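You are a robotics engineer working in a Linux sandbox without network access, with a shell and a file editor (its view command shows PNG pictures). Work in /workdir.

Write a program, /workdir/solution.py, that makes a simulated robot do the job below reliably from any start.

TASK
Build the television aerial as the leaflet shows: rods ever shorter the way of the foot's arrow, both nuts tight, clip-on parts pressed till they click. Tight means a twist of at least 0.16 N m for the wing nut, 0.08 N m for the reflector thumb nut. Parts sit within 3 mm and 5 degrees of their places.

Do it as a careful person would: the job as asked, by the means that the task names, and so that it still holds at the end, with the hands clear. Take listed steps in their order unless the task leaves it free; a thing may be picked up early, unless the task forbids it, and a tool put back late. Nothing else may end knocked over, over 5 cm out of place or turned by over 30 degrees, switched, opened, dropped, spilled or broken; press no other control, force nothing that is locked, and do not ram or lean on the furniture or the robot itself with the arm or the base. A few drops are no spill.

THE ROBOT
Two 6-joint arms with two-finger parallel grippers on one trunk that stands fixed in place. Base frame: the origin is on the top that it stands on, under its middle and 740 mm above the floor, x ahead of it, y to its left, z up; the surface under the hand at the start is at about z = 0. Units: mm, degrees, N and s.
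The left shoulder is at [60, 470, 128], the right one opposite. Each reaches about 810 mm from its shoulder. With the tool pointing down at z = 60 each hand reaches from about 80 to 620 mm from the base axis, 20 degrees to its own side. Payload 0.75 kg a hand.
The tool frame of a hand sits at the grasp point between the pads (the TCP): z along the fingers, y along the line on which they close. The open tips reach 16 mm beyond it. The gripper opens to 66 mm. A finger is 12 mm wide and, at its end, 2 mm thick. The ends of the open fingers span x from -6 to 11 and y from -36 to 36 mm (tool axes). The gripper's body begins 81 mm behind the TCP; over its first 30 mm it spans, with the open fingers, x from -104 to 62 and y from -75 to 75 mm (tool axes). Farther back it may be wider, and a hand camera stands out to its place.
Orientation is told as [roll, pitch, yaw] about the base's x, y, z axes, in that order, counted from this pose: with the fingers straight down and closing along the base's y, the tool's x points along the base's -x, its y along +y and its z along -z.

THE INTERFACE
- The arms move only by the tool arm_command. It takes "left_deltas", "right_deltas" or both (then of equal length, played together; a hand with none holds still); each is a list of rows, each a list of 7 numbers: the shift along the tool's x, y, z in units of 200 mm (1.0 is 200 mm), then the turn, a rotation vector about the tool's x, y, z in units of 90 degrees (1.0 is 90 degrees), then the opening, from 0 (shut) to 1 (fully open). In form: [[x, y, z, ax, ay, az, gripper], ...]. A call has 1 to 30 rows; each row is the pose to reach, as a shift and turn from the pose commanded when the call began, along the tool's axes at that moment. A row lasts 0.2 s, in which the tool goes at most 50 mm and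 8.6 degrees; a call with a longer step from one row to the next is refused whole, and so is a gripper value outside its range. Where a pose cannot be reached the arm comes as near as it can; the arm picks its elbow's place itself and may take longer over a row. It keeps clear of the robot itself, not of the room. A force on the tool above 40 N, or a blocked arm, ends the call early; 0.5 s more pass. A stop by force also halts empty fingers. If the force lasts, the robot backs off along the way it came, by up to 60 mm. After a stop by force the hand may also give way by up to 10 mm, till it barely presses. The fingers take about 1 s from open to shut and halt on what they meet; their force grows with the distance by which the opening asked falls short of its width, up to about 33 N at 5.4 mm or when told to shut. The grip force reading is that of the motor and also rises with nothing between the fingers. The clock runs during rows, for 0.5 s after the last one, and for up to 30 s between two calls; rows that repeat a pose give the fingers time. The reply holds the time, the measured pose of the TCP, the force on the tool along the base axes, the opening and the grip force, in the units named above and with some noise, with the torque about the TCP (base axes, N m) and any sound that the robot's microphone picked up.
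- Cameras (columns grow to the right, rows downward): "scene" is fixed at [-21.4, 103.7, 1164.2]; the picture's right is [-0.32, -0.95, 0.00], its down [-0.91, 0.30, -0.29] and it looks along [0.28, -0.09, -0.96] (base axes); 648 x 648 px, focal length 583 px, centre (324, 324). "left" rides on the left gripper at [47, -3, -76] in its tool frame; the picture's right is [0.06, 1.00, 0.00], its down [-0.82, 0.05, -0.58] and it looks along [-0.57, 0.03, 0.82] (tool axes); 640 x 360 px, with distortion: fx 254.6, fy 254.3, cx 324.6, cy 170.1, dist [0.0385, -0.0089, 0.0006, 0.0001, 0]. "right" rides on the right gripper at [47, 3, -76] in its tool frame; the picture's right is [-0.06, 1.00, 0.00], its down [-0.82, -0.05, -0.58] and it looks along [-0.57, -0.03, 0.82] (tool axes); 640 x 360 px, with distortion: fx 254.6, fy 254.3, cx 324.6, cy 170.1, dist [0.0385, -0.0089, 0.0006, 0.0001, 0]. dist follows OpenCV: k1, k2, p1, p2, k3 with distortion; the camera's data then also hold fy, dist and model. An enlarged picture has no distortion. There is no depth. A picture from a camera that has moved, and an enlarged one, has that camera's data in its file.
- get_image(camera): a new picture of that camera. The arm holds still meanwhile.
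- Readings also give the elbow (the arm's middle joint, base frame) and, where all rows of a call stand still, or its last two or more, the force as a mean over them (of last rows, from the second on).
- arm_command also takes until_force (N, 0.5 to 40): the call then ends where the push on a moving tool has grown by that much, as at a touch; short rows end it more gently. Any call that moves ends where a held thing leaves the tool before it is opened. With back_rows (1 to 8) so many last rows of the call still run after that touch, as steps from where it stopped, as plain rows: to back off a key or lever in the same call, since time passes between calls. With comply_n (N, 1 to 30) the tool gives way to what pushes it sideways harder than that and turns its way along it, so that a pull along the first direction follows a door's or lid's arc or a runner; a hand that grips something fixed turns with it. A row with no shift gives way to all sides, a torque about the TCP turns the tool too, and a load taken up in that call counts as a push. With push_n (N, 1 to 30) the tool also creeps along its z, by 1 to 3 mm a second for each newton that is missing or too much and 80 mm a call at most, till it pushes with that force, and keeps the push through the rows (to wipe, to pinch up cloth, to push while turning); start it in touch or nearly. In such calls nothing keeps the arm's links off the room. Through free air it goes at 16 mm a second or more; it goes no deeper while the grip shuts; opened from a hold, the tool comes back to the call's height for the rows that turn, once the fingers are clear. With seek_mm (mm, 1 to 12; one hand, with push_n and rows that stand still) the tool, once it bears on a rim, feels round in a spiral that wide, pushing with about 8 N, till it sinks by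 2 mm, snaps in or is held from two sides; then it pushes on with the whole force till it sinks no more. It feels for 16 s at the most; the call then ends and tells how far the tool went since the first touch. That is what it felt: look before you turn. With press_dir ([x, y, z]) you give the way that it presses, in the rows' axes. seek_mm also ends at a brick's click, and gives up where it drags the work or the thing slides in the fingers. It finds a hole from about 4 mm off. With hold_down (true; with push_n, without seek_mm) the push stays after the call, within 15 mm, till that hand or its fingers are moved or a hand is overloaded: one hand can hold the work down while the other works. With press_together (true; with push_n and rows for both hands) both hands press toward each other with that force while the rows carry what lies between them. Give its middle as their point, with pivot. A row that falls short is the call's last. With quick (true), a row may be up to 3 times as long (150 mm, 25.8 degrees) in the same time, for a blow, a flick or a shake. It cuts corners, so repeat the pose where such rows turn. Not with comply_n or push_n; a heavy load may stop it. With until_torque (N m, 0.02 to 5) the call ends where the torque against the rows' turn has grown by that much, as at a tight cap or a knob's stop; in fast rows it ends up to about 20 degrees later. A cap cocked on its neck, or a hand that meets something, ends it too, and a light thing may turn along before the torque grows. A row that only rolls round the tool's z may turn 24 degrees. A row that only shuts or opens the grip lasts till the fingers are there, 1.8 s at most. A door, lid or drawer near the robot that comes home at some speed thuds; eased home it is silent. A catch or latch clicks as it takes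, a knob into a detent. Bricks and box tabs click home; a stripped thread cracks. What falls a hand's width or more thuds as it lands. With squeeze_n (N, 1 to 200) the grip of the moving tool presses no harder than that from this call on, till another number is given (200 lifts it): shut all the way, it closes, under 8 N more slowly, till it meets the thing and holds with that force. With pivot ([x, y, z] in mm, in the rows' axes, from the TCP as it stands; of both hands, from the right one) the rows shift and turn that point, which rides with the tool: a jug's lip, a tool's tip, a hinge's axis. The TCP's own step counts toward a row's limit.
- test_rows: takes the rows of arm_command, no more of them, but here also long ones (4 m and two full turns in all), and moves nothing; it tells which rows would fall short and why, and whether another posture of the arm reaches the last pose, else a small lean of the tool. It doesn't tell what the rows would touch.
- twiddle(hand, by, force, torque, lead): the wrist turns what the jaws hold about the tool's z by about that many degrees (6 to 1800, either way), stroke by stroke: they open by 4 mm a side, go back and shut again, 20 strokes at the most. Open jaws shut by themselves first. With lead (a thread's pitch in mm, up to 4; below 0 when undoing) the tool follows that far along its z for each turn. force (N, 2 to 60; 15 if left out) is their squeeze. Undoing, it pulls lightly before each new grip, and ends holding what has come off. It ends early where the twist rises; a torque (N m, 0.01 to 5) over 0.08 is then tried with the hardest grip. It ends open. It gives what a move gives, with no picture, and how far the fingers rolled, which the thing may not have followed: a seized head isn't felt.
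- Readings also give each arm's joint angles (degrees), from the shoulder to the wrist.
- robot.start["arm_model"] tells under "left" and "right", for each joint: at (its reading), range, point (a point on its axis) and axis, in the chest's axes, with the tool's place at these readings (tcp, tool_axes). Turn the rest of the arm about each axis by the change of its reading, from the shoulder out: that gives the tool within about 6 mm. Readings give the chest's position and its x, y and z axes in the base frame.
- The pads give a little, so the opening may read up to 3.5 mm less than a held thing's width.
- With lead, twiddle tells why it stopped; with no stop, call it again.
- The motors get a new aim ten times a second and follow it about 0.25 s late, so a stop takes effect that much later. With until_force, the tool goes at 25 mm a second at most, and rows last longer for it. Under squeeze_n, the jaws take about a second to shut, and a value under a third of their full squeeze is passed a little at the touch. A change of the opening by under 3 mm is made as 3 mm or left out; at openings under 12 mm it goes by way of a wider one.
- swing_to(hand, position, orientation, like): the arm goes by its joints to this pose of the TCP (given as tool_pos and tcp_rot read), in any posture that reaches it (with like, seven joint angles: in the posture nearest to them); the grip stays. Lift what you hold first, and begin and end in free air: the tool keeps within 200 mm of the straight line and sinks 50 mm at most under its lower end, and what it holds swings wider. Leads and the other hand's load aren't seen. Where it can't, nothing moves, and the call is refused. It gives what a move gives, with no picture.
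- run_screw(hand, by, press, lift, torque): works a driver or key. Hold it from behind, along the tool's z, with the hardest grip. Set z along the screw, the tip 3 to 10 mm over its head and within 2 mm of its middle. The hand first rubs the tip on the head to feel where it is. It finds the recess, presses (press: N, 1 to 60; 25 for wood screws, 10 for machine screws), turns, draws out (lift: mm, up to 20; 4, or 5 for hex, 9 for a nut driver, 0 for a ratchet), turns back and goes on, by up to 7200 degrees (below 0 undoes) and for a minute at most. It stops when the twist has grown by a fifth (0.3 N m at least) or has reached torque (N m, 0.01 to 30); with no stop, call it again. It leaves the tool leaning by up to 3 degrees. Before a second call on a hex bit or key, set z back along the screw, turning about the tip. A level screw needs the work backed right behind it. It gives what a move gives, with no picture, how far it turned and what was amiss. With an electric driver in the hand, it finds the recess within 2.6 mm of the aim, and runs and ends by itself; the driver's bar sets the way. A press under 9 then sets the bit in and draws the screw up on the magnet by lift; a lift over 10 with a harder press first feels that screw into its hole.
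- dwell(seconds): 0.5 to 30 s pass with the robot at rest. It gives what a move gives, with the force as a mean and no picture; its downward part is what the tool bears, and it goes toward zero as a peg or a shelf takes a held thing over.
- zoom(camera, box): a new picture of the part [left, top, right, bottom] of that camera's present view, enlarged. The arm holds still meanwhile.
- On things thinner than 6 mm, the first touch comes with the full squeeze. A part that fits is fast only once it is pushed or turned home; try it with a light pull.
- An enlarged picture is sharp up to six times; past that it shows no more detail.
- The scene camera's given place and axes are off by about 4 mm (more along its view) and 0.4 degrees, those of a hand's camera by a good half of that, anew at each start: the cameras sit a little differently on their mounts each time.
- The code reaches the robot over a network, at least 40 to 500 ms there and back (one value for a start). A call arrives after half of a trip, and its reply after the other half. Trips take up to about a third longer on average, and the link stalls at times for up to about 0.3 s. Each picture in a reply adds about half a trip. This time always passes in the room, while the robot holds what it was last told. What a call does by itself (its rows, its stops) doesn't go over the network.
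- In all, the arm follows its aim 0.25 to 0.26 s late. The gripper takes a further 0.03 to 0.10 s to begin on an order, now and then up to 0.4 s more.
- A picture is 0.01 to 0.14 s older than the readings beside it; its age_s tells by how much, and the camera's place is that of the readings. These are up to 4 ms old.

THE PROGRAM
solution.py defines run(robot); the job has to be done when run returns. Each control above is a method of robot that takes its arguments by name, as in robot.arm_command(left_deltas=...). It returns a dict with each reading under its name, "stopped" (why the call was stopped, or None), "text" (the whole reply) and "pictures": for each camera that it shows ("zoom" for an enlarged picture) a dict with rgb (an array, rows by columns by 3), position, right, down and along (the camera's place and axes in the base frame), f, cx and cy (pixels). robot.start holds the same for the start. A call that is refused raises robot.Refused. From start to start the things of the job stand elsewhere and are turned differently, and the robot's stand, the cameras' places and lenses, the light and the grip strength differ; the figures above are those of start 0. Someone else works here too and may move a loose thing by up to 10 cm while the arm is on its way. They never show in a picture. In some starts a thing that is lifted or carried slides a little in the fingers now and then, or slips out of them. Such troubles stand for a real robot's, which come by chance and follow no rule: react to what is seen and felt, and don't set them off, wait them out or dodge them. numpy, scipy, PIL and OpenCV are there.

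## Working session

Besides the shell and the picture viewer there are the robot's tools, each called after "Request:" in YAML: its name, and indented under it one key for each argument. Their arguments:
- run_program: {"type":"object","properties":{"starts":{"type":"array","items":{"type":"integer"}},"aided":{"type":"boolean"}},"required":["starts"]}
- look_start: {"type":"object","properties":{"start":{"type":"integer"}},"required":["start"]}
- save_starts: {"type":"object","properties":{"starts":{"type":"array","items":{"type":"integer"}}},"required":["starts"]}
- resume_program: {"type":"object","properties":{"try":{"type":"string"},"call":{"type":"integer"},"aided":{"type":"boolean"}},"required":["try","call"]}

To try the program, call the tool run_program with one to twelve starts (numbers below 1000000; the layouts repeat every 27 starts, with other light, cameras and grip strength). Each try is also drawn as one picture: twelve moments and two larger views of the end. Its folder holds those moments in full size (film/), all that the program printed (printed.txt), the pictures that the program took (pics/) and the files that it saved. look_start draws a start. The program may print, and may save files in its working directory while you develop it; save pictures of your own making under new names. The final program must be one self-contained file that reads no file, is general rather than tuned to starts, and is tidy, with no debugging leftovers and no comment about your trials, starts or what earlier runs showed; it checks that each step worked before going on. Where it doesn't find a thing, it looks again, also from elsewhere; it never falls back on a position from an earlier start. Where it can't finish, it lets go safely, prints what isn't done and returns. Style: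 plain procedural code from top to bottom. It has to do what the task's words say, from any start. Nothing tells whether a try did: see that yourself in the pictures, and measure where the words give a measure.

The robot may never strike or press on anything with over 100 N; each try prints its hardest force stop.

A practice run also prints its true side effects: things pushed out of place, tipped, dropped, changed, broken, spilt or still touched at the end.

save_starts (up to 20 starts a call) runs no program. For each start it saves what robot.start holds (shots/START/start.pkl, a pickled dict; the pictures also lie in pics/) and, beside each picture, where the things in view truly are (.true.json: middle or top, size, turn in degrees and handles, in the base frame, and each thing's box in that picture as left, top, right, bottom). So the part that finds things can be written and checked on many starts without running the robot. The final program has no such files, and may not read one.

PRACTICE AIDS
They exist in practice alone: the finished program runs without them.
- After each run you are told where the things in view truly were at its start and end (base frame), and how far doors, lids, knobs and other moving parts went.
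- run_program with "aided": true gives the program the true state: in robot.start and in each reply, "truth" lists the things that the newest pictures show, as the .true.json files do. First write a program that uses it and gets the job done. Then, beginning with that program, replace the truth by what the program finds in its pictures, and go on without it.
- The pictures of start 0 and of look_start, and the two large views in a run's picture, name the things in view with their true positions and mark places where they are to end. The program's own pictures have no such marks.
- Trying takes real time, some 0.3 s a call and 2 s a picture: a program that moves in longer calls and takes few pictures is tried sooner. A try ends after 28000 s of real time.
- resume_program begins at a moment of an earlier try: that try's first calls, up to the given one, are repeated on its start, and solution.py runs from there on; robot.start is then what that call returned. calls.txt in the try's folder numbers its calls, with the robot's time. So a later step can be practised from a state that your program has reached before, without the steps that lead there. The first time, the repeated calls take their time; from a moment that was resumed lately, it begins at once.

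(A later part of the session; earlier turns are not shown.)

```bash
cd /workdir && cat src/00_kin.py src/10_solids.py src/20_parts.py
```

```text
import itertools
import cv2
import numpy as np
from scipy.optimize import least_squares
from scipy.spatial import cKDTree
from scipy.spatial.transform import Rotation

# ---------------------------------------------------------------- poses (4 x 4, mm)

EX, EY, EZ = np.eye(3)


def unit(v):
    v = np.asarray(v, float)
    return v / max(np.linalg.norm(v), 1e-12)


def rot(axis, degrees):
    return cv2.Rodrigues(unit(axis) * np.radians(degrees))[0]


def rotvec(R):
    return Rotation.from_matrix(R[:3, :3]).as_rotvec()


def pose(p=(0, 0, 0), R=None):
    T = np.eye(4)
    T[:3, 3] = p
    if R is not None:
        T[:3, :3] = R
    return T


def inv(T):
    return pose(-T[:3, :3].T @ T[:3, 3], T[:3, :3].T)


def apply(T, points):
    return np.asarray(points, float) @ T[:3, :3].T + T[:3, 3]


def shifted(T, v):
    return pose(v) @ T


def frame(p, y, z):
    """The pose at p with this z axis and a y axis as near to y as can be."""
    z = unit(z)
    x = unit(np.cross(y, z))
    return pose(p, np.column_stack([x, np.cross(z, x), z]))


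def gap(A, B):
    """Distance (mm) and angle (degrees) between two poses."""
    cosine = (np.trace(A[:3, :3].T @ B[:3, :3]) - 1) / 2
    return np.linalg.norm(A[:3, 3] - B[:3, 3]), np.degrees(np.arccos(np.clip(cosine, -1, 1)))


def between(A, B, t):
    turn = cv2.Rodrigues(t * rotvec(A[:3, :3].T @ B[:3, :3]))[0]
    return pose(A[:3, 3] + t * (B[:3, 3] - A[:3, 3]), A[:3, :3] @ turn)


# ---------------------------------------------------------------- arm kinematics

HANDS = ("left", "right")
OTHER = {"left": "right", "right": "left"}
SIDE = {"left": -1, "right": 1}
SHOULDER = {"left": np.array([60.0, 470.0, 127.8]), "right": np.array([60.0, -470.0, 127.8])}
UPPER_ARM, FOREARM, WRIST_TO_TCP = np.array([60.0, 0.0, 300.0]), 300.0, 199.8
JOINT_RANGE = np.array([[-120, 130], [-70, 68], [22, 165], [-110, 110], [8, 123], [-171, 171]], float)
FINGERS_DOWN = np.diag([-1.0, 1.0, -1.0])


def joint_turn(axis, degrees):
    """Turns about the y (1) or z (2) axis, for any array of angles."""
    i, j = (axis + 1) % 3, (axis + 2) % 3
    T = np.zeros(np.shape(degrees) + (4, 4))
    T[..., 3, 3] = T[..., axis, axis] = 1
    T[..., i, i] = T[..., j, j] = np.cos(np.radians(degrees))
    T[..., j, i] = np.sin(np.radians(degrees))
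    T[..., i, j] = -T[..., j, i]
    return T


def links(hand, q):
    """The frames after each of the six joints, and last the tool's (q may hold many postures)."""
    s, q = SIDE[hand], np.asarray(q, float)
    steps = ((SHOULDER[hand], 2, s), (0, 1, 1), (UPPER_ARM, 1, 1), (EZ * FOREARM, 2, s), (0, 1, 1), (0, 2, s))
    T, out = np.eye(4), []
    for joint, (offset, axis, sign) in enumerate(steps):
        T = T @ pose(offset) @ joint_turn(axis, sign * q[..., joint])
        out.append(T)
    return out + [T @ pose(EZ * WRIST_TO_TCP)]


def posture(hand, T):
    """The elbow-up joint angles that put the tool at T (one pose or many)."""
    w = T[..., :3, 3] - WRIST_TO_TCP * T[..., :3, 2] - SHOULDER[hand]
    upper, reach = np.linalg.norm(UPPER_ARM), np.linalg.norm(w, axis=-1)
    crank = np.degrees(np.arctan2(UPPER_ARM[0], UPPER_ARM[2]))
    bend = np.degrees(np.arccos(np.clip((reach ** 2 - upper ** 2 - FOREARM ** 2) / (2 * upper * FOREARM), -1, 1)))
    rise = np.degrees(np.arccos(np.clip((reach ** 2 + upper ** 2 - FOREARM ** 2) / (2 * upper * reach), -1, 1)))
    q1 = np.degrees(np.arctan2(w[..., 1], w[..., 0]))
    q2 = np.degrees(np.arctan2(np.hypot(w[..., 0], w[..., 1]), w[..., 2])) - rise - crank
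    q3 = bend + crank
    W = joint_turn(1, -q2 - q3) @ joint_turn(2, -q1) @ T
    q4 = np.degrees(np.arctan2(W[..., 1, 2], W[..., 0, 2]))
    q5 = np.degrees(np.arccos(np.clip(W[..., 2, 2], -1, 1)))
    q6 = np.degrees(np.arctan2(W[..., 2, 1], -W[..., 2, 0]))
    return np.stack([SIDE[hand] * q1, q2, q3, SIDE[hand] * q4, q5, SIDE[hand] * q6], -1)


def joint_room(q):
    """How many degrees the posture keeps from the ends of the working range."""
    return np.minimum(q - JOINT_RANGE[:, 0], JOINT_RANGE[:, 1] - q).min(-1)


def tool_pose(position, angles):
    return pose(position, Rotation.from_euler("xyz", angles, degrees=True).as_matrix() @ FINGERS_DOWN)


def tool_angles(T):
    return Rotation.from_matrix(T[:3, :3] @ FINGERS_DOWN).as_euler("xyz", degrees=True)


# ---------------------------------------------------------------- shapes: unions of convex solids

def loft(a, b, colour, smooth=False, caps=True):
    """The convex solid between two polygons with matching corners."""
    a, b = np.array(a, float), np.array(b, float)
    centre, n = np.vstack([a, b]).mean(0), len(a)
    a2, b2 = np.roll(a, -1, 0), np.roll(b, -1, 0)
    normals = np.vstack([np.cross(b2 - a, b - a2), np.cross(a, a2).sum(0), np.cross(b, b2).sum(0)])
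    on = np.vstack([(a + b + a2 + b2) / 4, a.mean(0), b.mean(0)])
    normals *= np.sign(np.sum(normals * (on - centre), 1))[:, None] / np.linalg.norm(normals, axis=1)[:, None]
    edges = [(a[i], b[i], normals[i], normals[(i - 1) % n], smooth) for i in range(n)]
    if caps:
        edges += [(a[i], a2[i], normals[i], normals[n], False) for i in range(n)]
        edges += [(b[i], b2[i], normals[i], normals[n + 1], False) for i in range(n)]
    return {"planes": np.column_stack([normals, np.sum(normals * on, 1)]), "edges": edges,
            "corners": np.vstack([a, b]), "colour": colour, "size": np.linalg.norm(np.vstack([a, b]) - centre, axis=1).max()}


def prism(outline, axis, low, high, colour):
    """An outline in the other two axes, drawn out along axis 0, 1 or 2."""
    return loft(np.insert(np.array(outline, float), axis, low, 1),
                np.insert(np.array(outline, float), axis, high, 1), colour)


def span(size):
    return (-size / 2, size / 2) if np.isscalar(size) else size


def block(x, y, z, colour):
    """A box; each extent is a centred size or a (low, high) pair."""
    (x0, x1), (y0, y1) = span(x), span(y)
    return prism([(x0, y0), (x1, y0), (x1, y1), (x0, y1)], 2, *span(z), colour)


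def circle(centre, axis, diameter, sides):
    u = unit(np.cross(axis, EY if abs(unit(axis)[1]) < 0.9 else EX))
    angles = np.arange(sides)[:, None] * 2 * np.pi / sides
    return np.array(centre) + diameter / 2 * (np.cos(angles) * u + np.sin(angles) * np.cross(unit(axis), u))


def tube(p, q, diameter, colour, end=None, sides=16, caps=True):
    axis = np.subtract(q, p)
    return loft(circle(p, axis, diameter, sides), circle(q, axis, end or diameter, sides), colour, sides > 6, caps)


def post(x, z0, z1, diameter, colour, end=None, sides=20):
    return tube((x, 0, z0), (x, 0, z1), diameter, colour, end, sides)


def mark(outline, normal):
    """A closed line drawn on a face."""
    outline, normal = np.array(outline, float), np.array(normal, float)
    return {"edges": [(p, q, normal, normal, False) for p, q in zip(outline, np.roll(outline, -1, 0))]}


def hole(x, z, diameter, facing=1):
    return mark(circle((x, 0, z), EZ, diameter, 16), EZ * facing)


def mirrored(make):
    return [piece for s in (1, -1) for piece in make(s)]


def depth_outside(shape, points):
    """For each point, about how far it lies outside each solid (below zero: inside)."""
    planes = shape["planes"]
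    return np.maximum.reduceat(points @ planes[:, :3].T - planes[:, 3], shape["first"], axis=1)


def make_shape(pieces, step=0.7):
    """Joins solids and marks and samples their edges; seams in a flush face are no edges."""
    solids = [s for s in pieces if "planes" in s]
    edges = [(*e, s.get("colour")) for s in pieces for e in s["edges"]]
    shape = {"solids": solids, "planes": np.vstack([s["planes"] for s in solids]),
             "first": np.cumsum([0] + [len(s["planes"]) for s in solids[:-1]]),
             "corners": np.vstack([s["corners"] for s in solids])}
    p, q, na, nb, smooth, colour = (np.array(column) for column in zip(*edges))
    counts = np.maximum(1, np.round(np.linalg.norm(q - p, axis=1) / step).astype(int))
    index = np.repeat(np.arange(len(edges)), counts)
    share = np.concatenate([(np.arange(n) + 0.5) / n for n in counts])
    points = p[index] + share[:, None] * (q - p)[index]

    def covered(offsets):
        chunks = np.array_split(points + offsets[index], 1 + len(points) // 2000)
        return np.concatenate([depth_outside(shape, c).min(1) < 0 for c in chunks])

    past_a, past_b = covered(0.1 * na - 0.05 * nb), covered(0.1 * nb - 0.05 * na)
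    real = np.where(covered(0.1 * (na + nb)), past_a != past_b, ~past_a & ~past_b)
    index, share, points = index[real], share[real], points[real]
    along = (q - p) / np.linalg.norm(q - p, axis=1)[:, None]
    shape.update(points=points, along=along[index], na=na[index], nb=nb[index], smooth=smooth[index],
                 colour=colour[index], edge=index, share=share, ends=(p, q),
                 haze=np.where(smooth & (counts * step > 20), 0.3, 0.08)[index])
    shape["probes"] = points[np.unique(np.round(points / 3.0), axis=0, return_index=True)[1]]
    shape["low"], shape["high"] = shape["corners"].min(0), shape["corners"].max(0)
    shape["centre"] = (shape["low"] + shape["high"]) / 2
    shape["radius"] = np.linalg.norm(shape["corners"] - shape["centre"], axis=1).max()
    return shape

# ---------------------------------------------------------------- the kit (x: the way of the arrow, z: up)

RODS = {"red": (200, -55), "orange": (188, 44), "yellow": (176, 84),
        "green": (164, 124), "blue": (152, 164), "white": (140, 202)}  # length, place on the boom
STUD_AT, DIPOLE_AT = -170, -120


def channel(x, width, leg, web, colour, gap=None):
    """An upturned U that straddles the boom; z = 0 is where it lies on the boom."""
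    inner, outer = (gap or P('ch_in', 15.6)) / 2, width / 2
    return [block(x, width, (0, web), colour)] + mirrored(lambda s: [prism(
        [(s * inner, 0), (s * outer, 0), (s * outer, -leg), (s * (inner + P('ch_cw', 1.5)), -leg),
         (s * inner, P('ch_ch', 1.5) - leg)], 0, *span(x), colour)])


def walls(x, y, wall, z, colour):
    return mirrored(lambda s: [block(sorted((s * x / 2, s * (x / 2 - wall))), y, z, colour),
                               block(x - 2 * wall, sorted((s * y / 2, s * (y / 2 - wall))), z, colour)])


def rod_pieces(colour):
    half, height = RODS[colour][0] / 2, P('rod_z', 7.5)
    return channel(14, P('rod_w', 21.6), P('rod_leg', 12.0), P('rod_top', 13.0), colour) + [
        tube((0, -half, height), (0, half, height), P('rod_d', 5.0), "metal", sides=12)]


def foot_pieces():
    top, outer, inner = P('foot_t', 10.0), P('sock_o', 30.6), P('sock_i', 22.6)
    arrow = [(P('ar0', 50.0), -4), (P('ar1', 80.0), -4), (P('ar1', 80.0), -P('ar2', 11.0)), (P('ar3', 100.0), 0),
             (P('ar1', 80.0), P('ar2', 11.0)), (P('ar1', 80.0), 4), (P('ar0', 50.0), 4)]
    across = P('sock_c', 26.6)
    return [block(240, 110, (0, top), "dark"), mark([(x, y, top) for x, y in arrow], EZ)] + mirrored(
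        lambda s: [block(sorted((s * inner / 2, s * outer / 2)), across, (top, 40), "black"),
                   block(across, sorted((s * inner / 2, s * outer / 2)), (top, 40), "black")])


def mast_pieces():
    low, seat, rim = P('mast_low', 92.0), P('mast_seat', 96.0), P('mast_rim', 102.0)
    width, inner = P('mast_w', 21.6), P('mast_in', 15.6)
    return [block(20, 20, (0, low), "metal"), block(64, width, (low, seat), "black"),
            post(0, seat, 119, P('bolt_d', 4.6), "metal", sides=12), post(0, 119, 121, 4, "metal", sides=12)] + mirrored(
        lambda s: [block(64, sorted((s * inner / 2, s * width / 2)), (seat, rim), "black")])


def boom_pieces():
    pegs = [P('p0', -120.0), P('p1', -55.0), P('p2', 44.0), P('p3', 84.0), P('p4', 124.0), P('p5', 164.0), P('p6', 202.0)]
    return [block(420, 15, (-15, 0), "metal"), hole(0, 0, P('boom_hole', 6.0)), hole(0, -15, P('boom_hole', 6.0), -1),
            post(P('stud', -170.0), 0, P('stud_h', 9.5), P('stud_d', 3.6), "metal", sides=10)] + [
        post(x, 0, P('peg_h', 2.2), P('peg_d', 3.6), "metal", sides=10) for x in pegs]


def clamp_pieces():
    web = P('cl_web', 3.0)
    return channel(30, P('cl_w', 21.6), P('cl_leg', 8.0), web, "metal") + [
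        hole(0, web, P('cl_hole', 6.0)), hole(0, 0, P('cl_hole', 6.0), -1)]


def wing_nut_pieces():
    wing = [(P('w0x', 6.0), P('w0z', 2.0)), (P('w1x', 17.0), P('w1z', 9.0)), (P('w2x', 18.0), P('w2z', 17.0)),
            (P('w3x', 11.0), P('w3z', 17.0)), (P('w4x', 5.0), P('w4z', 9.0))]
    hub = P('hub_h', 9.0)
    return [post(0, 0, hub, P('hub_d', 13.6), "metal"), hole(0, hub, P('w_hole', 5.4)), hole(0, 0, P('w_hole', 5.4), -1)] + mirrored(
        lambda s: [prism([(s * x, z) for x, z in wing], 1, *span(P('wing_t', 3.0)), "metal")])


def reflector_pieces():
    back, web, width = P('rf_back', -40.0), P('rf_web', 3.0), P('rf_w', 21.6)
    bars = (P('rf_z0', 15.0), P('rf_z1', 48.0), P('rf_z2', 80.0))
    x = P('rf_x', -34.0)
    return channel((back, P('rf_front', 10.0)), width, P('rf_leg', 11.0), web, "black") + [
        block((P('rf_p0', -40.0), P('rf_p1', -28.0)), P('rf_pw', 14.0), (web, P('rf_top', 89.0)), "black"),
        hole(0, web, P('rf_hole', 4.8))] + [
        tube((x, -125, z), (x, 125, z), P('rf_d', 6.0), "metal", sides=12) for z in bars]


def thumb_nut_pieces():
    collar = P('th_c', 4.0)
    return [post(0, 0, collar, P('th_cd', 11.0), "brass"), post(0, collar, P('th_h', 14.0), P('th_d', 15.7), "brass"),
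            hole(0, P('th_h', 14.0), P('th_hole', 4.4)), hole(0, 0, P('th_hole', 4.4), -1)]


def dipole_pieces():
    floor, rim, z, x, reach = P('dp_floor', 6.0), P('dp_rim', 24.0), P('dp_z', 11.0), P('dp_x', 11.0), P('dp_r', 102.0)
    bend = [(x * np.cos(a), reach + x * np.sin(a), z) for a in np.radians([0, 45, 90, 135, 180])]
    path = [(x, 22, z)] + bend + [(-x, 22, z)]
    loop = mirrored(lambda s: [tube(np.multiply(p, (1, s, 1)), np.multiply(q, (1, s, 1)), P('dp_d', 6.0), "metal", sides=10,
                                    caps=False) for p, q in zip(path, path[1:])])
    return (channel(P('dp_l', 30.0), P('dp_w', 21.6), P('dp_leg', 12.0), P('dp_web', 3.0), "black")
            + [block(38, 44, (P('dp_web', 3.0), floor), "black")] + walls(38, 44, P('dp_wall', 3.0), (floor, rim), "black") + loop)


def balun_pieces():
    board, nut, neck = P('bl_t', 1.6), P('bl_hex', 12.0), P('bl_neck', 27.0)
    hexagon = [(P('bl_hd', 6.4) * np.cos(a), P('bl_hd', 6.4) * np.sin(a)) for a in np.radians(np.arange(6) * 60)]
    return [block(P('bl_x', 31.0), P('bl_y', 37.0), (0, board), "board"), prism(hexagon, 2, board, nut, "mixed"),
            post(0, nut, neck, P('bl_d', 9.4), "brass"), post(0, neck, P('bl_top', 31.0), P('bl_d', 9.4), "brass", end=P('bl_e', 4.0))] + mirrored(
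        lambda s: [block(P('bl_cx', 12.0), sorted((s * P('bl_c0', 9.5), s * P('bl_c1', 15.0))), (board, P('bl_cz', 5.6)), "mixed")])


def lid_pieces():
    top, skirt = P('ld_top', 3.0), P('ld_skirt', 7.0)
    x, y = P('ld_x', 43.0), P('ld_y', 49.0)
    return [block(x, y, (0, top), "grey"), hole(0, top, P('ld_hole', 10.4)), hole(0, 0, P('ld_hole', 10.4), -1)] + walls(
        x, y, 2, (-skirt, 0), "grey")


def cap_pieces():
    d, h = P('cap_d', 16.0), P('cap_h', 15.0)
    return [post(0, 0, h, d, "red"), post(0, h, P('cap_top', 17.0), d, "red", end=P('cap_e', 11.3)), hole(0, 0, P('cap_hole', 10.0), -1)]


def finger_pieces(s, sections):
    """One finger, with y = 0 at its pad, from its cross-sections (z, x from, x to, y from, y to)."""
    rings = [[(x0, s * y0, z), (x1, s * y0, z), (x1, s * y1, z), (x0, s * y1, z)] for z, x0, x1, y0, y1 in sections]
    return [loft(a, b, "black") for a, b in zip(rings, rings[1:])]


FINGER_AS_SEEN = [(16, -1.4, 8.7, -0.4, 0.2), (-30, -14.9, 18.2, 2.7, 19.7), (-50, -29, 30, 5.5, 26), (-81, -25, 25, 7, 27)]
FINGER_HULL = [(16.3, -2, 9.3, -0.2, 1.2), (-50, -29.5, 30.5, 3, 27), (-81, -27, 27, 4, 28)]


def board_pieces():
    top, w = P('rest_top', 20.0), P('rest_w', 14.0)
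    rests = [((P('rk0', 240.0), P('rk1', 445.0)), P('rky', 45.0)), ((P('dr0', -338.0), P('dr1', -302.0)), P('dry', 20.0)),
             ((P('rr0', -423.0), P('rr1', -367.0)), P('dry', 20.0))]
    x, y, a, b, c, h = P('mh_x', -255.0), P('mh_y', -112.0), P('mh_a', 11.0), P('mh_b', 17.0), P('mh_c', 9.0), P('mh_h', 18.0)
    holder = mirrored(lambda s: [block(sorted((x + s * a, x + s * b)), (y - c, y + c), (8, h), "wood"),
                                 block((x - c, x + c), sorted((y + s * a, y + s * b)), (8, h), "wood")])
    return [block(P('bd_x', 900.0), P('bd_y', 340.0), (0, 8), "mat")] + holder + [
        block(along, (at - w / 2, at + w / 2), (8, top), "wood") for along, at in rests]


def leaflet_pieces():
    """The card on its stand; it faces -y."""
    return [prism([(0, 6), (153, 260), (153, 0), (0, 0)], 0, -210, 210, "white")]


def tray_pieces():
    return [block(P('tr_x', 170.0), P('tr_y', 340.0), (0, 8), "mat")]


PIECES = {"board": board_pieces, "tray": tray_pieces, "leaflet": leaflet_pieces, "foot": foot_pieces, "mast": mast_pieces,
          "boom": boom_pieces, "clamp": clamp_pieces,
          "wing nut": wing_nut_pieces, "reflector": reflector_pieces, "thumb nut": thumb_nut_pieces,
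          "dipole": dipole_pieces, "balun": balun_pieces, "lid": lid_pieces, "cap": cap_pieces}
SHAPES = {name: make_shape(pieces(), 2.0 if name in ("board", "tray", "leaflet") else 0.7) for name, pieces in PIECES.items()}
SHAPES.update({colour: make_shape(rod_pieces(colour)) for colour in RODS})

# The leaflet's steps in order. For each part: what it goes on, its place there, the turn after which it fits again,
# and how far over its place it first meets what it goes on.
STEPS = {"mast": ("foot", (0, 0, 14), 180, 26), "boom": ("mast", (0, 0, 111), 360, 25),
         "clamp": ("boom", (0, 0, 0), 180, 10), "wing nut": ("boom", (0, 0, 3), 30, 7),
         "reflector": ("boom", (STUD_AT, 0, 0), 360, 12), "thumb nut": ("boom", (STUD_AT, 0, 3.7), 30, 5.6),
         "dipole": ("boom", (DIPOLE_AT, 0, 0), 180, 12), "balun": ("dipole", (0, 0, 7), 180, 17),
         "lid": ("dipole", (0, 0, 25), 180, 13), "cap": ("dipole", (0, 0, 27), 30, 11),
         **{colour: ("boom", (x, 0, 0), 180, 12) for colour, (_, x) in RODS.items()}}
ROUND = ("thumb nut", "cap")
SOFT = {"cap": 4}   # parts that give in a grip, and how hard they may be squeezed
```

Request:
run_program:
  starts: [59,43,63,98,115,117,144,146,152,166,167,176]

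```text
start 59: the program ran to its end; ended at 2891 s after 1540 calls; force stops 0; side effects: none; picture: runs/050_start59/film.png
truly, at the start (base frame, mm): aerial boom middle [205.0, -80.0, 20.0], turned -90.0 degrees; boom clamp middle [81.0, -340.0, 6.0], turned 118.0 degrees; reflector grid middle [360.0, 325.0, 58.0], turned -90.0 degrees; balun board middle [408.0, 170.0, 24.0], turned -133.0 degrees; aerial mast middle [194.0, 261.0, 19.0], turned -31.0 degrees; wing nut middle [237.0, -383.0, 15.0], turned -171.0 degrees; red aerial rod middle [385.0, -430.0, 21.0], turned -90.0 degrees; orange aerial rod middle [424.0, -325.0, 15.0], turned -6.0 degrees; yellow aerial rod middle [491.0, -527.0, 12.0], turned -87.0 degrees; green aerial rod middle [385.0, -395.0, 21.0], turned -90.0 degrees; blue aerial rod middle [385.0, -465.0, 21.0], turned -90.0 degrees; white aerial rod middle [385.0, -360.0, 21.0], turned -90.0 degrees; dipole loop middle [360.0, 250.0, 26.0], turned -90.0 degrees; grey dipole lid middle [315.0, 185.0, 13.0], turned -90.0 degrees; red dust cap middle [486.0, 181.0, 17.0], turned -77.0 degrees; yellow cloth middle [320.0, 534.0, 20.0], its own corners [[227.0, 604.0, 1.0], [262.0, 502.0, 1.0], [382.0, 439.0, 1.0], [313.0, 620.0, 18.0]], 22% lying open
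truly, at the end (base frame, mm): aerial boom middle [365.0, -70.0, 130.0], turned -90.0 degrees; boom clamp middle [366.0, -69.0, 131.0], turned -90.0 degrees; reflector grid middle [365.0, 115.0, 171.0], turned -90.0 degrees; balun board middle [365.0, 50.0, 156.0], turned -89.0 degrees; aerial mast middle [365.0, -70.0, 83.0], turned 90.0 degrees; wing nut middle [365.0, -70.0, 145.0], turned 58.0 degrees; red aerial rod middle [365.0, -15.0, 134.0], turned 90.0 degrees; orange aerial rod middle [365.0, -114.0, 134.0], turned 90.0 degrees; yellow aerial rod middle [366.0, -154.0, 134.0], turned 90.0 degrees; green aerial rod middle [366.0, -194.0, 134.0], turned 90.0 degrees; blue aerial rod middle [366.0, -233.0, 134.0], turned 90.0 degrees; white aerial rod middle [366.0, -271.0, 134.0], turned 90.0 degrees; reflector thumb nut middle [365.0, 100.0, 143.0], turned 178.0 degrees; dipole loop middle [365.0, 50.0, 139.0], turned -89.0 degrees; grey dipole lid middle [365.0, 50.0, 155.0], turned -89.0 degrees; red dust cap middle [365.0, 51.0, 169.0], turned 101.0 degrees
[79] mast: the left arm was stopped: stopped in row 18 (left hand): the held thing left the tool; the commanded pose is now the measured one
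[338] wing nut: the wing nut does not lie as it did
The aerial is built.
calls 1540 cpu 465

start 43: the program ran to its end; ended at 2828 s after 1449 calls; force stops 1, the hardest at 40 N; side effects: none; picture: runs/050_start43/film.png
truly, at the start (base frame, mm): aerial boom middle [172.0, -34.0, 20.0], turned -83.0 degrees; boom clamp middle [141.0, -318.0, 6.0], turned -117.0 degrees; reflector grid middle [360.0, 425.0, 58.0], turned -90.0 degrees; balun board middle [523.0, 374.0, 21.0], turned 75.0 degrees; aerial mast middle [127.0, 295.0, 14.0], turned 146.0 degrees; wing nut middle [238.0, -410.0, 15.0], turned 42.0 degrees; red aerial rod middle [385.0, -330.0, 21.0], turned -90.0 degrees; orange aerial rod middle [385.0, -225.0, 21.0], turned -90.0 degrees; yellow aerial rod middle [385.0, -400.0, 21.0], turned -90.0 degrees; green aerial rod middle [385.0, -295.0, 21.0], turned -90.0 degrees; blue aerial rod middle [385.0, -365.0, 21.0], turned -90.0 degrees; white aerial rod middle [357.0, -255.0, 15.0], turned 177.0 degrees; reflector thumb nut middle [186.0, -401.0, 15.0], turned 177.0 degrees; dipole loop middle [360.0, 350.0, 26.0], turned -90.0 degrees; grey dipole lid middle [338.0, 258.0, 13.0], turned -66.0 degrees; red dust cap middle [498.0, 320.0, 17.0], turned 11.0 degrees
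truly, at the end (base frame, mm): aerial boom middle [365.0, 30.0, 130.0], turned -91.0 degrees; boom clamp middle [365.0, 31.0, 131.0], turned 89.0 degrees; reflector grid middle [368.0, 215.0, 171.0], turned -91.0 degrees; aerial mast middle [365.0, 30.0, 83.0], turned 90.0 degrees; wing nut middle [365.0, 30.0, 145.0], turned 103.0 degrees; red aerial rod middle [366.0, 85.0, 134.0], turned 89.0 degrees; orange aerial rod middle [364.0, -14.0, 134.0], turned 89.0 degrees; yellow aerial rod middle [364.0, -54.0, 134.0], turned 89.0 degrees; green aerial rod middle [363.0, -94.0, 134.0], turned 90.0 degrees; blue aerial rod middle [363.0, -133.0, 134.0], turned 89.0 degrees; white aerial rod middle [362.0, -171.0, 134.0], turned 89.0 degrees; reflector thumb nut middle [367.0, 200.0, 143.0], turned 134.0 degrees; dipole loop middle [366.0, 150.0, 139.0], turned 89.0 degrees; grey dipole lid middle [366.0, 150.0, 155.0], turned -91.0 degrees; red dust cap middle [366.0, 150.0, 169.0], turned -127.0 degrees; white lead plug middle [246.0, -493.0, 13.0], turned 0.0 degrees
[695] thumb nut: the left arm was stopped: stopped in row 1 (left hand): the force on the tool passed its limit at 40 N (the readings are from after the stop); the commanded pose is now the measured one
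The aerial is built.
calls 1449 cpu 361

start 63: the program ran to its end; ended at 2592 s after 1351 calls; force stops 0; side effects: none; picture: runs/050_start63/film.png
truly, at the start (base frame, mm): aerial boom middle [205.0, -80.0, 20.0], turned -90.0 degrees; boom clamp middle [193.0, -529.0, 9.0], turned -35.0 degrees; reflector grid middle [360.0, 325.0, 58.0], turned -90.0 degrees; balun board middle [523.0, 182.0, 21.0], turned -139.0 degrees; aerial mast middle [205.0, 271.0, 19.0], turned -65.0 degrees; wing nut middle [256.0, -374.0, 15.0], turned 146.0 degrees; red aerial rod middle [385.0, -430.0, 21.0], turned -90.0 degrees; orange aerial rod middle [385.0, -325.0, 21.0], turned -90.0 degrees; yellow aerial rod middle [429.0, -536.0, 13.0], turned -97.0 degrees; green aerial rod middle [385.0, -395.0, 21.0], turned -90.0 degrees; blue aerial rod middle [385.0, -465.0, 21.0], turned -90.0 degrees; white aerial rod middle [385.0, -360.0, 21.0], turned -90.0 degrees; reflector thumb nut middle [508.0, -378.0, 15.0], turned -70.0 degrees; dipole loop middle [360.0, 250.0, 26.0], turned -90.0 degrees; grey dipole lid middle [315.0, 185.0, 13.0], turned -90.0 degrees; aerial foot middle [365.0, -70.0, 28.0], turned -90.0 degrees
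truly, at the end (base frame, mm): aerial boom middle [366.0, -69.0, 130.0], turned -89.0 degrees; boom clamp middle [366.0, -69.0, 131.0], turned -90.0 degrees; reflector grid middle [364.0, 115.0, 171.0], turned -90.0 degrees; balun board middle [365.0, 51.0, 156.0], turned -89.0 degrees; aerial mast middle [366.0, -69.0, 83.0], turned 91.0 degrees; wing nut middle [366.0, -69.0, 145.0], turned -107.0 degrees; red aerial rod middle [365.0, -14.0, 134.0], turned 91.0 degrees; orange aerial rod middle [366.0, -113.0, 134.0], turned 90.0 degrees; yellow aerial rod middle [367.0, -153.0, 134.0], turned 90.0 degrees; green aerial rod middle [367.0, -193.0, 134.0], turned 90.0 degrees; blue aerial rod middle [367.0, -232.0, 134.0], turned 91.0 degrees; white aerial rod middle [368.0, -270.0, 134.0], turned -89.0 degrees; reflector thumb nut middle [364.0, 101.0, 143.0], turned -126.0 degrees; dipole loop middle [365.0, 51.0, 139.0], turned 91.0 degrees; grey dipole lid middle [365.0, 51.0, 155.0], turned -89.0 degrees; red dust cap middle [365.0, 51.0, 169.0], turned 112.0 degrees
The aerial is built.
calls 1351 cpu 374

start 98: the program ran to its end; ended at 3016 s after 1355 calls; force stops 0; side effects: none; picture: runs/050_start98/film.png
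truly, at the start (base frame, mm): aerial boom middle [205.0, 20.0, 20.0], turned -90.0 degrees; boom clamp middle [91.0, -182.0, 6.0], turned -123.0 degrees; reflector grid middle [405.0, 448.0, 58.0], turned 100.0 degrees; balun board middle [428.0, 291.0, 24.0], turned -37.0 degrees; aerial mast middle [177.0, 280.0, 18.0], turned -134.0 degrees; wing nut middle [180.0, -365.0, 15.0], turned -53.0 degrees; red aerial rod middle [385.0, -330.0, 21.0], turned -90.0 degrees; orange aerial rod middle [385.0, -225.0, 21.0], turned -90.0 degrees; yellow aerial rod middle [385.0, -400.0, 21.0], turned -90.0 degrees; green aerial rod middle [385.0, -295.0, 21.0], turned -90.0 degrees; blue aerial rod middle [385.0, -365.0, 21.0], turned -90.0 degrees; white aerial rod middle [385.0, -260.0, 21.0], turned -90.0 degrees; reflector thumb nut middle [217.0, -246.0, 15.0], turned 59.0 degrees; dipole loop middle [360.0, 350.0, 26.0], turned -90.0 degrees; grey dipole lid middle [315.0, 285.0, 13.0], turned -90.0 degrees; red dust cap middle [478.0, 274.0, 17.0], turned -76.0 degrees
truly, at the end (base frame, mm): aerial boom middle [365.0, 31.0, 130.0], turned -90.0 degrees; boom clamp middle [365.0, 31.0, 131.0], turned -90.0 degrees; reflector grid middle [366.0, 215.0, 171.0], turned -90.0 degrees; balun board middle [365.0, 151.0, 156.0], turned 90.0 degrees; aerial mast middle [365.0, 30.0, 83.0], turned 90.0 degrees; wing nut middle [365.0, 30.0, 145.0], turned 85.0 degrees; red aerial rod middle [365.0, 86.0, 134.0], turned 90.0 degrees; orange aerial rod middle [365.0, -13.0, 134.0], turned 90.0 degrees; yellow aerial rod middle [365.0, -53.0, 134.0], turned 90.0 degrees; green aerial rod middle [365.0, -93.0, 134.0], turned 90.0 degrees; blue aerial rod middle [365.0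, -132.0, 134.0], turned 90.0 degrees; white aerial rod middle [365.0, -170.0, 134.0], turned 90.0 degrees; reflector thumb nut middle [365.0, 201.0, 143.0], turned -171.0 degrees; dipole loop middle [365.0, 151.0, 139.0], turned 90.0 degrees; grey dipole lid middle [365.0, 151.0, 155.0], turned 90.0 degrees; red dust cap middle [365.0, 151.0, 169.0], turned 102.0 degrees
[140] boom: the left arm was stopped: stopped in row 6 (left hand): the held thing left the tool; the commanded pose is now the measured one
[354] wing nut: the wing nut does not lie as it did
The aerial is built.
calls 1355 cpu 406

start 115: the program ran to its end; ended at 2748 s after 1471 calls; force stops 0; side effects: none; picture: runs/050_start115/film.png
truly, at the start (base frame, mm): aerial boom middle [233.0, -122.0, 20.0], turned 95.0 degrees; boom clamp middle [135.0, -308.0, 6.0], turned -51.0 degrees; reflector grid middle [360.0, 325.0, 58.0], turned -90.0 degrees; balun board middle [415.0, 175.0, 24.0], turned 105.0 degrees; aerial mast middle [202.0, 292.0, 19.0], turned -101.0 degrees; wing nut middle [249.0, -374.0, 15.0], turned 38.0 degrees; red aerial rod middle [356.0, -427.0, 15.0], turned -5.0 degrees; orange aerial rod middle [385.0, -325.0, 21.0], turned -90.0 degrees; yellow aerial rod middle [385.0, -500.0, 21.0], turned -90.0 degrees; green aerial rod middle [385.0, -395.0, 21.0], turned -90.0 degrees; blue aerial rod middle [385.0, -465.0, 21.0], turned -90.0 degrees; white aerial rod middle [385.0, -360.0, 21.0], turned -90.0 degrees; reflector thumb nut middle [194.0, -372.0, 15.0], turned -76.0 degrees; dipole loop middle [387.0, 245.0, 26.0], turned -82.0 degrees; grey dipole lid middle [328.0, 160.0, 13.0], turned 8.0 degrees; red dust cap middle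 [545.0, 212.0, 9.0], turned 119.0 degrees
truly, at the end (base frame, mm): aerial boom middle [365.0, -70.0, 130.0], turned -90.0 degrees; boom clamp middle [365.0, -70.0, 131.0], turned -90.0 degrees; reflector grid middle [365.0, 115.0, 171.0], turned -90.0 degrees; balun board middle [365.0, 50.0, 156.0], turned 90.0 degrees; aerial mast middle [365.0, -70.0, 83.0], turned 90.0 degrees; wing nut middle [365.0, -70.0, 145.0], turned -123.0 degrees; red aerial rod middle [365.0, -15.0, 134.0], turned 90.0 degrees; orange aerial rod middle [365.0, -114.0, 134.0], turned 90.0 degrees; yellow aerial rod middle [365.0, -154.0, 134.0], turned 90.0 degrees; green aerial rod middle [365.0, -194.0, 134.0], turned 90.0 degrees; blue aerial rod middle [365.0, -233.0, 134.0], turned -90.0 degrees; white aerial rod middle [365.0, -271.0, 134.0], turned 90.0 degrees; reflector thumb nut middle [365.0, 100.0, 143.0], turned -85.0 degrees; dipole loop middle [365.0, 50.0, 139.0], turned -90.0 degrees; grey dipole lid middle [365.0, 50.0, 155.0], turned 90.0 degrees; red dust cap middle [365.0, 50.0, 169.0], turned -98.0 degrees
The aerial is built.
calls 1471 cpu 409

start 117: the program ran to its end; ended at 2217 s after 1265 calls; force stops 0; side effects: none; picture: runs/050_start117/film.png
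truly, at the start (base frame, mm): aerial boom middle [205.0, -80.0, 20.0], turned -90.0 degrees; boom clamp middle [193.0, -529.0, 9.0], turned -35.0 degrees; reflector grid middle [360.0, 325.0, 58.0], turned -90.0 degrees; balun board middle [523.0, 182.0, 21.0], turned -139.0 degrees; aerial mast middle [205.0, 271.0, 19.0], turned -65.0 degrees; red aerial rod middle [385.0, -430.0, 21.0], turned -90.0 degrees; orange aerial rod middle [385.0, -325.0, 21.0], turned -90.0 degrees; yellow aerial rod middle [429.0, -536.0, 13.0], turned -97.0 degrees; green aerial rod middle [385.0, -395.0, 21.0], turned -90.0 degrees; blue aerial rod middle [385.0, -465.0, 21.0], turned -90.0 degrees; white aerial rod middle [385.0, -360.0, 21.0], turned -90.0 degrees; reflector thumb nut middle [508.0, -378.0, 15.0], turned -70.0 degrees; dipole loop middle [360.0, 250.0, 26.0], turned -90.0 degrees; grey dipole lid middle [315.0, 185.0, 13.0], turned -90.0 degrees; red dust cap middle [319.0, 396.0, 7.0], turned -180.0 degrees; aerial foot middle [365.0, -70.0, 28.0], turned -90.0 degrees
truly, at the end (base frame, mm): aerial boom middle [365.0, -70.0, 130.0], turned -90.0 degrees; boom clamp middle [365.0, -70.0, 131.0], turned 90.0 degrees; reflector grid middle [366.0, 114.0, 171.0], turned -90.0 degrees; balun board middle [366.0, 50.0, 156.0], turned -90.0 degrees; aerial mast middle [365.0, -70.0, 83.0], turned 90.0 degrees; wing nut middle [365.0, -70.0, 145.0], turned -170.0 degrees; red aerial rod middle [365.0, -15.0, 134.0], turned 90.0 degrees; orange aerial rod middle [365.0, -114.0, 134.0], turned 89.0 degrees; yellow aerial rod middle [365.0, -154.0, 134.0], turned 90.0 degrees; green aerial rod middle [365.0, -194.0, 134.0], turned 90.0 degrees; blue aerial rod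 middle [364.0, -233.0, 134.0], turned 90.0 degrees; white aerial rod middle [364.0, -271.0, 134.0], turned -90.0 degrees; reflector thumb nut middle [366.0, 100.0, 143.0], turned 153.0 degrees; dipole loop middle [366.0, 50.0, 139.0], turned -90.0 degrees; grey dipole lid middle [366.0, 50.0, 155.0], turned -90.0 degrees; red dust cap middle [366.0, 50.0, 169.0], turned 154.0 degrees
The aerial is built.
calls 1265 cpu 330

start 144: the program ran to its end; ended at 2596 s after 1389 calls; force stops 0; side effects: none; picture: runs/050_start144/film.png
truly, at the start (base frame, mm): aerial boom middle [205.0, -80.0, 20.0], turned -90.0 degrees; boom clamp middle [193.0, -529.0, 9.0], turned -35.0 degrees; reflector grid middle [360.0, 325.0, 58.0], turned -90.0 degrees; balun board middle [523.0, 182.0, 21.0], turned -139.0 degrees; aerial mast middle [206.0, 271.0, 19.0], turned -65.0 degrees; wing nut middle [256.0, -374.0, 15.0], turned 146.0 degrees; red aerial rod middle [385.0, -430.0, 21.0], turned -90.0 degrees; orange aerial rod middle [385.0, -325.0, 21.0], turned -90.0 degrees; yellow aerial rod middle [429.0, -536.0, 13.0], turned -97.0 degrees; green aerial rod middle [385.0, -395.0, 21.0], turned -90.0 degrees; blue aerial rod middle [385.0, -465.0, 21.0], turned -90.0 degrees; white aerial rod middle [385.0, -360.0, 21.0], turned -90.0 degrees; reflector thumb nut middle [508.0, -378.0, 15.0], turned -70.0 degrees; dipole loop middle [360.0, 250.0, 26.0], turned -90.0 degrees; grey dipole lid middle [315.0, 185.0, 13.0], turned -90.0 degrees; red dust cap middle [319.0, 396.0, 7.0], turned -180.0 degrees
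truly, at the end (base frame, mm): aerial boom middle [365.0, -70.0, 130.0], turned -90.0 degrees; boom clamp middle [365.0, -71.0, 131.0], turned -90.0 degrees; reflector grid middle [365.0, 114.0, 171.0], turned -90.0 degrees; balun board middle [364.0, 50.0, 156.0], turned -90.0 degrees; aerial mast middle [365.0, -70.0, 83.0], turned 90.0 degrees; wing nut middle [365.0, -70.0, 145.0], turned -92.0 degrees; red aerial rod middle [365.0, -15.0, 134.0], turned -90.0 degrees; orange aerial rod middle [365.0, -114.0, 134.0], turned -89.0 degrees; yellow aerial rod middle [365.0, -154.0, 134.0], turned 90.0 degrees; green aerial rod middle [366.0, -194.0, 134.0], turned 90.0 degrees; blue aerial rod middle [366.0, -233.0, 134.0], turned 90.0 degrees; white aerial rod middle [366.0, -271.0, 134.0], turned 90.0 degrees; reflector thumb nut middle [364.0, 100.0, 143.0], turned 92.0 degrees; dipole loop middle [364.0, 50.0, 139.0], turned -90.0 degrees; grey dipole lid middle [364.0, 50.0, 155.0], turned -90.0 degrees; red dust cap middle [364.0, 50.0, 169.0], turned -21.0 degrees
[1102] yellow: the yellow does not lie as it did
The aerial is built.
calls 1389 cpu 377

start 146: the program did not end by itself; ended at 483 s after 241 calls; force stops 0; side effects: none; picture: runs/050_start146/film.png
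truly, at the start (base frame, mm): aerial boom middle [132.0, -210.0, 17.0], turned -80.0 degrees; boom clamp middle [123.0, -644.0, 6.0], turned -22.0 degrees; reflector grid middle [360.0, 225.0, 58.0], turned -90.0 degrees; balun board middle [474.0, 65.0, 24.0], turned 38.0 degrees; aerial mast middle [182.0, 143.0, 19.0], turned 141.0 degrees; wing nut middle [214.0, -593.0, 15.0], turned 101.0 degrees; red aerial rod middle [385.0, -530.0, 21.0], turned -90.0 degrees; orange aerial rod middle [385.0, -425.0, 21.0], turned -90.0 degrees; yellow aerial rod middle [385.0, -600.0, 21.0], turned -90.0 degrees; green aerial rod middle [385.0, -495.0, 21.0], turned -90.0 degrees; blue aerial rod middle [385.0, -565.0, 21.0], turned -90.0 degrees; white aerial rod middle [249.0, -459.0, 15.0], turned 81.0 degrees; reflector thumb nut middle [285.0, -561.0, 15.0], turned 141.0 degrees; dipole loop middle [360.0, 150.0, 26.0], turned -90.0 degrees; grey dipole lid middle [274.0, 59.0, 13.0], turned -50.0 degrees; aerial foot middle [365.0, -170.0, 28.0], turned -90.0 degrees
truly, at the end (base frame, mm): aerial boom middle [365.0, -170.0, 130.0], turned -90.0 degrees; boom clamp middle [365.0, -170.0, 131.0], turned 90.0 degrees; reflector grid middle [360.0, 225.0, 58.0], turned -90.0 degrees; balun board middle [474.0, 65.0, 24.0], turned 38.0 degrees; aerial mast middle [365.0, -170.0, 83.0], turned 90.0 degrees; wing nut middle [214.0, -593.0, 15.0], turned 101.0 degrees; red aerial rod middle [385.0, -530.0, 21.0], turned -90.0 degrees; orange aerial rod middle [385.0, -425.0, 21.0], turned -90.0 degrees; green aerial rod middle [385.0, -495.0, 21.0], turned -90.0 degrees; blue aerial rod middle [385.0, -565.0, 21.0], turned -90.0 degrees; white aerial rod middle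 [249.0, -459.0, 15.0], turned 81.0 degrees; reflector thumb nut middle [285.0, -561.0, 15.0], turned 141.0 degrees; dipole loop middle [360.0, 150.0, 26.0], turned -90.0 degrees; grey dipole lid middle [274.0, 59.0, 13.0], turned -50.0 degrees; white lead plug middle [246.0, -693.0, 13.0], turned 0.0 degrees; white lead middle [340.0, -693.0, 11.0]

start 152: the program ran to its end; ended at 2866 s after 1439 calls; force stops 0; side effects: none; picture: runs/050_start152/film.png
truly, at the start (base frame, mm): aerial boom middle [205.0, 20.0, 20.0], turned -90.0 degrees; boom clamp middle [91.0, -182.0, 6.0], turned -123.0 degrees; reflector grid middle [405.0, 448.0, 58.0], turned 100.0 degrees; balun board middle [428.0, 291.0, 24.0], turned -37.0 degrees; aerial mast middle [177.0, 280.0, 18.0], turned -134.0 degrees; wing nut middle [180.0, -366.0, 15.0], turned -53.0 degrees; red aerial rod middle [385.0, -330.0, 21.0], turned -90.0 degrees; orange aerial rod middle [385.0, -225.0, 21.0], turned -90.0 degrees; yellow aerial rod middle [385.0, -400.0, 21.0], turned -90.0 degrees; green aerial rod middle [385.0, -295.0, 21.0], turned -90.0 degrees; blue aerial rod middle [385.0, -365.0, 21.0], turned -90.0 degrees; white aerial rod middle [385.0, -260.0, 21.0], turned -90.0 degrees; reflector thumb nut middle [217.0, -246.0, 15.0], turned 59.0 degrees; dipole loop middle [360.0, 350.0, 26.0], turned -90.0 degrees; grey dipole lid middle [315.0, 285.0, 13.0], turned -90.0 degrees; red dust cap middle [478.0, 274.0, 17.0], turned -76.0 degrees
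truly, at the end (base frame, mm): aerial boom middle [365.0, 31.0, 130.0], turned -90.0 degrees; boom clamp middle [365.0, 31.0, 131.0], turned -90.0 degrees; reflector grid middle [364.0, 215.0, 171.0], turned -90.0 degrees; balun board middle [365.0, 151.0, 156.0], turned 90.0 degrees; aerial mast middle [365.0, 30.0, 83.0], turned 90.0 degrees; wing nut middle [365.0, 30.0, 145.0], turned 33.0 degrees; red aerial rod middle [365.0, 86.0, 134.0], turned 90.0 degrees; orange aerial rod middle [365.0, -13.0, 134.0], turned 90.0 degrees; yellow aerial rod middle [366.0, -53.0, 134.0], turned 90.0 degrees; green aerial rod middle [366.0, -93.0, 134.0], turned 90.0 degrees; blue aerial rod middle [366.0, -132.0, 134.0], turned 90.0 degrees; white aerial rod middle [366.0, -170.0, 134.0], turned 90.0 degrees; reflector thumb nut middle [364.0, 201.0, 143.0], turned -80.0 degrees; dipole loop middle [365.0, 151.0, 139.0], turned 90.0 degrees; grey dipole lid middle [365.0, 151.0, 155.0], turned 90.0 degrees; red dust cap middle [365.0, 151.0, 169.0], turned 161.0 degrees
[338] wing nut: the right arm was stopped: stopped in row 4 (right hand): the held thing left the tool; the commanded pose is now the measured one
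[669] thumb nut: the thumb nut does not lie as it did
The aerial is built.
calls 1439 cpu 388

start 166: the program ran to its end; ended at 2374 s after 1329 calls; force stops 0; side effects: none; picture: runs/050_start166/film.png
truly, at the start (base frame, mm): aerial boom middle [180.0, -2.0, 20.0], turned 119.0 degrees; boom clamp middle [123.0, -227.0, 6.0], turned -91.0 degrees; reflector grid middle [473.0, 415.0, 58.0], turned 90.0 degrees; balun board middle [520.0, 350.0, 21.0], turned -138.0 degrees; aerial mast middle [142.0, 318.0, 15.0], turned -62.0 degrees; wing nut middle [183.0, -364.0, 15.0], turned -170.0 degrees; red aerial rod middle [385.0, -330.0, 21.0], turned -90.0 degrees; orange aerial rod middle [385.0, -225.0, 21.0], turned -90.0 degrees; yellow aerial rod middle [385.0, -400.0, 21.0], turned -90.0 degrees; green aerial rod middle [385.0, -295.0, 21.0], turned -90.0 degrees; blue aerial rod middle [385.0, -365.0, 21.0], turned -90.0 degrees; white aerial rod middle [252.0, -334.0, 15.0], turned 177.0 degrees; reflector thumb nut middle [174.0, -299.0, 15.0], turned 167.0 degrees; dipole loop middle [360.0, 350.0, 26.0], turned -90.0 degrees; grey dipole lid middle [391.0, 285.0, 13.0], turned 3.0 degrees; red dust cap middle [481.0, 298.0, 17.0], turned -57.0 degrees
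truly, at the end (base frame, mm): aerial boom middle [365.0, 31.0, 130.0], turned -90.0 degrees; boom clamp middle [366.0, 31.0, 131.0], turned 90.0 degrees; reflector grid middle [364.0, 215.0, 171.0], turned -90.0 degrees; aerial mast middle [365.0, 30.0, 83.0], turned 90.0 degrees; wing nut middle [365.0, 30.0, 145.0], turned -92.0 degrees; red aerial rod middle [365.0, 86.0, 134.0], turned 91.0 degrees; orange aerial rod middle [366.0, -13.0, 134.0], turned 90.0 degrees; yellow aerial rod middle [366.0, -53.0, 134.0], turned 90.0 degrees; green aerial rod middle [367.0, -93.0, 134.0], turned 90.0 degrees; blue aerial rod middle [367.0, -132.0, 134.0], turned 90.0 degrees; white aerial rod middle [367.0, -170.0, 134.0], turned 90.0 degrees; reflector thumb nut middle [364.0, 201.0, 143.0], turned 121.0 degrees; dipole loop middle [364.0, 151.0, 139.0], turned 90.0 degrees; grey dipole lid middle [364.0, 151.0, 155.0], turned 90.0 degrees; red dust cap middle [364.0, 151.0, 169.0], turned -54.0 degrees; white lead plug middle [246.0, -493.0, 13.0], turned 0.0 degrees
The aerial is built.
calls 1329 cpu 316

start 167: the program ran to its end; ended at 2858 s after 1489 calls; force stops 0; side effects: none; picture: runs/050_start167/film.png
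truly, at the start (base frame, mm): aerial boom middle [205.0, -80.0, 20.0], turned -90.0 degrees; boom clamp middle [80.0, -340.0, 6.0], turned 118.0 degrees; reflector grid middle [360.0, 325.0, 58.0], turned -90.0 degrees; balun board middle [408.0, 170.0, 24.0], turned -133.0 degrees; aerial mast middle [194.0, 261.0, 19.0], turned -31.0 degrees; wing nut middle [237.0, -383.0, 15.0], turned -171.0 degrees; red aerial rod middle [385.0, -430.0, 21.0], turned -90.0 degrees; orange aerial rod middle [424.0, -325.0, 15.0], turned -6.0 degrees; yellow aerial rod middle [491.0, -528.0, 12.0], turned -87.0 degrees; green aerial rod middle [385.0, -395.0, 21.0], turned -90.0 degrees; blue aerial rod middle [385.0, -465.0, 21.0], turned -90.0 degrees; white aerial rod middle [385.0, -360.0, 21.0], turned -90.0 degrees; reflector thumb nut middle [177.0, -370.0, 15.0], turned -180.0 degrees; dipole loop middle [360.0, 250.0, 26.0], turned -90.0 degrees; grey dipole lid middle [315.0, 185.0, 13.0], turned -90.0 degrees; red dust cap middle [486.0, 181.0, 17.0], turned -77.0 degrees
truly, at the end (base frame, mm): aerial boom middle [365.0, -69.0, 130.0], turned -90.0 degrees; boom clamp middle [365.0, -69.0, 131.0], turned -91.0 degrees; reflector grid middle [366.0, 115.0, 171.0], turned -90.0 degrees; balun board middle [365.0, 51.0, 156.0], turned -90.0 degrees; aerial mast middle [365.0, -70.0, 83.0], turned 90.0 degrees; wing nut middle [365.0, -70.0, 145.0], turned 87.0 degrees; red aerial rod middle [365.0, -14.0, 134.0], turned 90.0 degrees; orange aerial rod middle [365.0, -113.0, 134.0], turned 90.0 degrees; yellow aerial rod middle [365.0, -153.0, 134.0], turned 90.0 degrees; green aerial rod middle [364.0, -193.0, 134.0], turned 90.0 degrees; blue aerial rod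 middle [364.0, -232.0, 134.0], turned 90.0 degrees; white aerial rod middle [364.0, -270.0, 134.0], turned 90.0 degrees; reflector thumb nut middle [366.0, 101.0, 143.0], turned -162.0 degrees; dipole loop middle [365.0, 51.0, 139.0], turned 90.0 degrees; grey dipole lid middle [365.0, 51.0, 155.0], turned -90.0 degrees; red dust cap middle [365.0, 51.0, 169.0], turned 12.0 degrees
The aerial is built.
calls 1489 cpu 354

start 176: the program ran to its end; ended at 2736 s after 1377 calls; force stops 0; side effects: none; picture: runs/050_start176/film.png
truly, at the start (base frame, mm): aerial boom middle [205.0, -80.0, 20.0], turned -90.0 degrees; boom clamp middle [220.0, -527.0, 11.0], turned 89.0 degrees; reflector grid middle [403.0, 315.0, 58.0], turned -87.0 degrees; balun board middle [519.0, 187.0, 21.0], turned 136.0 degrees; aerial mast middle [149.0, 237.0, 16.0], turned 52.0 degrees; wing nut middle [266.0, -479.0, 15.0], turned -16.0 degrees; red aerial rod middle [385.0, -430.0, 21.0], turned -90.0 degrees; orange aerial rod middle [385.0, -325.0, 21.0], turned -90.0 degrees; yellow aerial rod middle [385.0, -500.0, 21.0], turned -90.0 degrees; green aerial rod middle [385.0, -395.0, 21.0], turned -90.0 degrees; blue aerial rod middle [385.0, -465.0, 21.0], turned -90.0 degrees; white aerial rod middle [385.0, -360.0, 21.0], turned -90.0 degrees; reflector thumb nut middle [187.0, -424.0, 15.0], turned -106.0 degrees; dipole loop middle [360.0, 250.0, 26.0], turned -90.0 degrees; grey dipole lid middle [326.0, 167.0, 13.0], turned -54.0 degrees; red dust cap middle [415.0, 152.0, 17.0], turned 142.0 degrees
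truly, at the end (base frame, mm): aerial boom middle [365.0, -70.0, 130.0], turned -90.0 degrees; boom clamp middle [365.0, -70.0, 131.0], turned 89.0 degrees; reflector grid middle [367.0, 115.0, 171.0], turned -90.0 degrees; balun board middle [367.0, 50.0, 156.0], turned 90.0 degrees; aerial mast middle [365.0, -70.0, 83.0], turned 90.0 degrees; wing nut middle [365.0, -70.0, 145.0], turned 137.0 degrees; red aerial rod middle [366.0, -15.0, 134.0], turned -91.0 degrees; orange aerial rod middle [365.0, -114.0, 134.0], turned 89.0 degrees; yellow aerial rod middle [365.0, -154.0, 134.0], turned 90.0 degrees; green aerial rod middle [364.0, -194.0, 134.0], turned 89.0 degrees; blue aerial rod middle [364.0, -233.0, 134.0], turned 90.0 degrees; white aerial rod middle [364.0, -271.0, 134.0], turned 89.0 degrees; reflector thumb nut middle [367.0, 100.0, 143.0], turned 1.0 degrees; dipole loop middle [366.0, 50.0, 139.0], turned 89.0 degrees; grey dipole lid middle [366.0, 50.0, 155.0], turned 89.0 degrees; red dust cap middle [366.0, 50.0, 169.0], turned -83.0 degrees
[123] mast: the left arm was stopped: stopped in row 5 (left hand): the held thing left the tool; the commanded pose is now the measured one
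The aerial is built.
calls 1377 cpu 469
```

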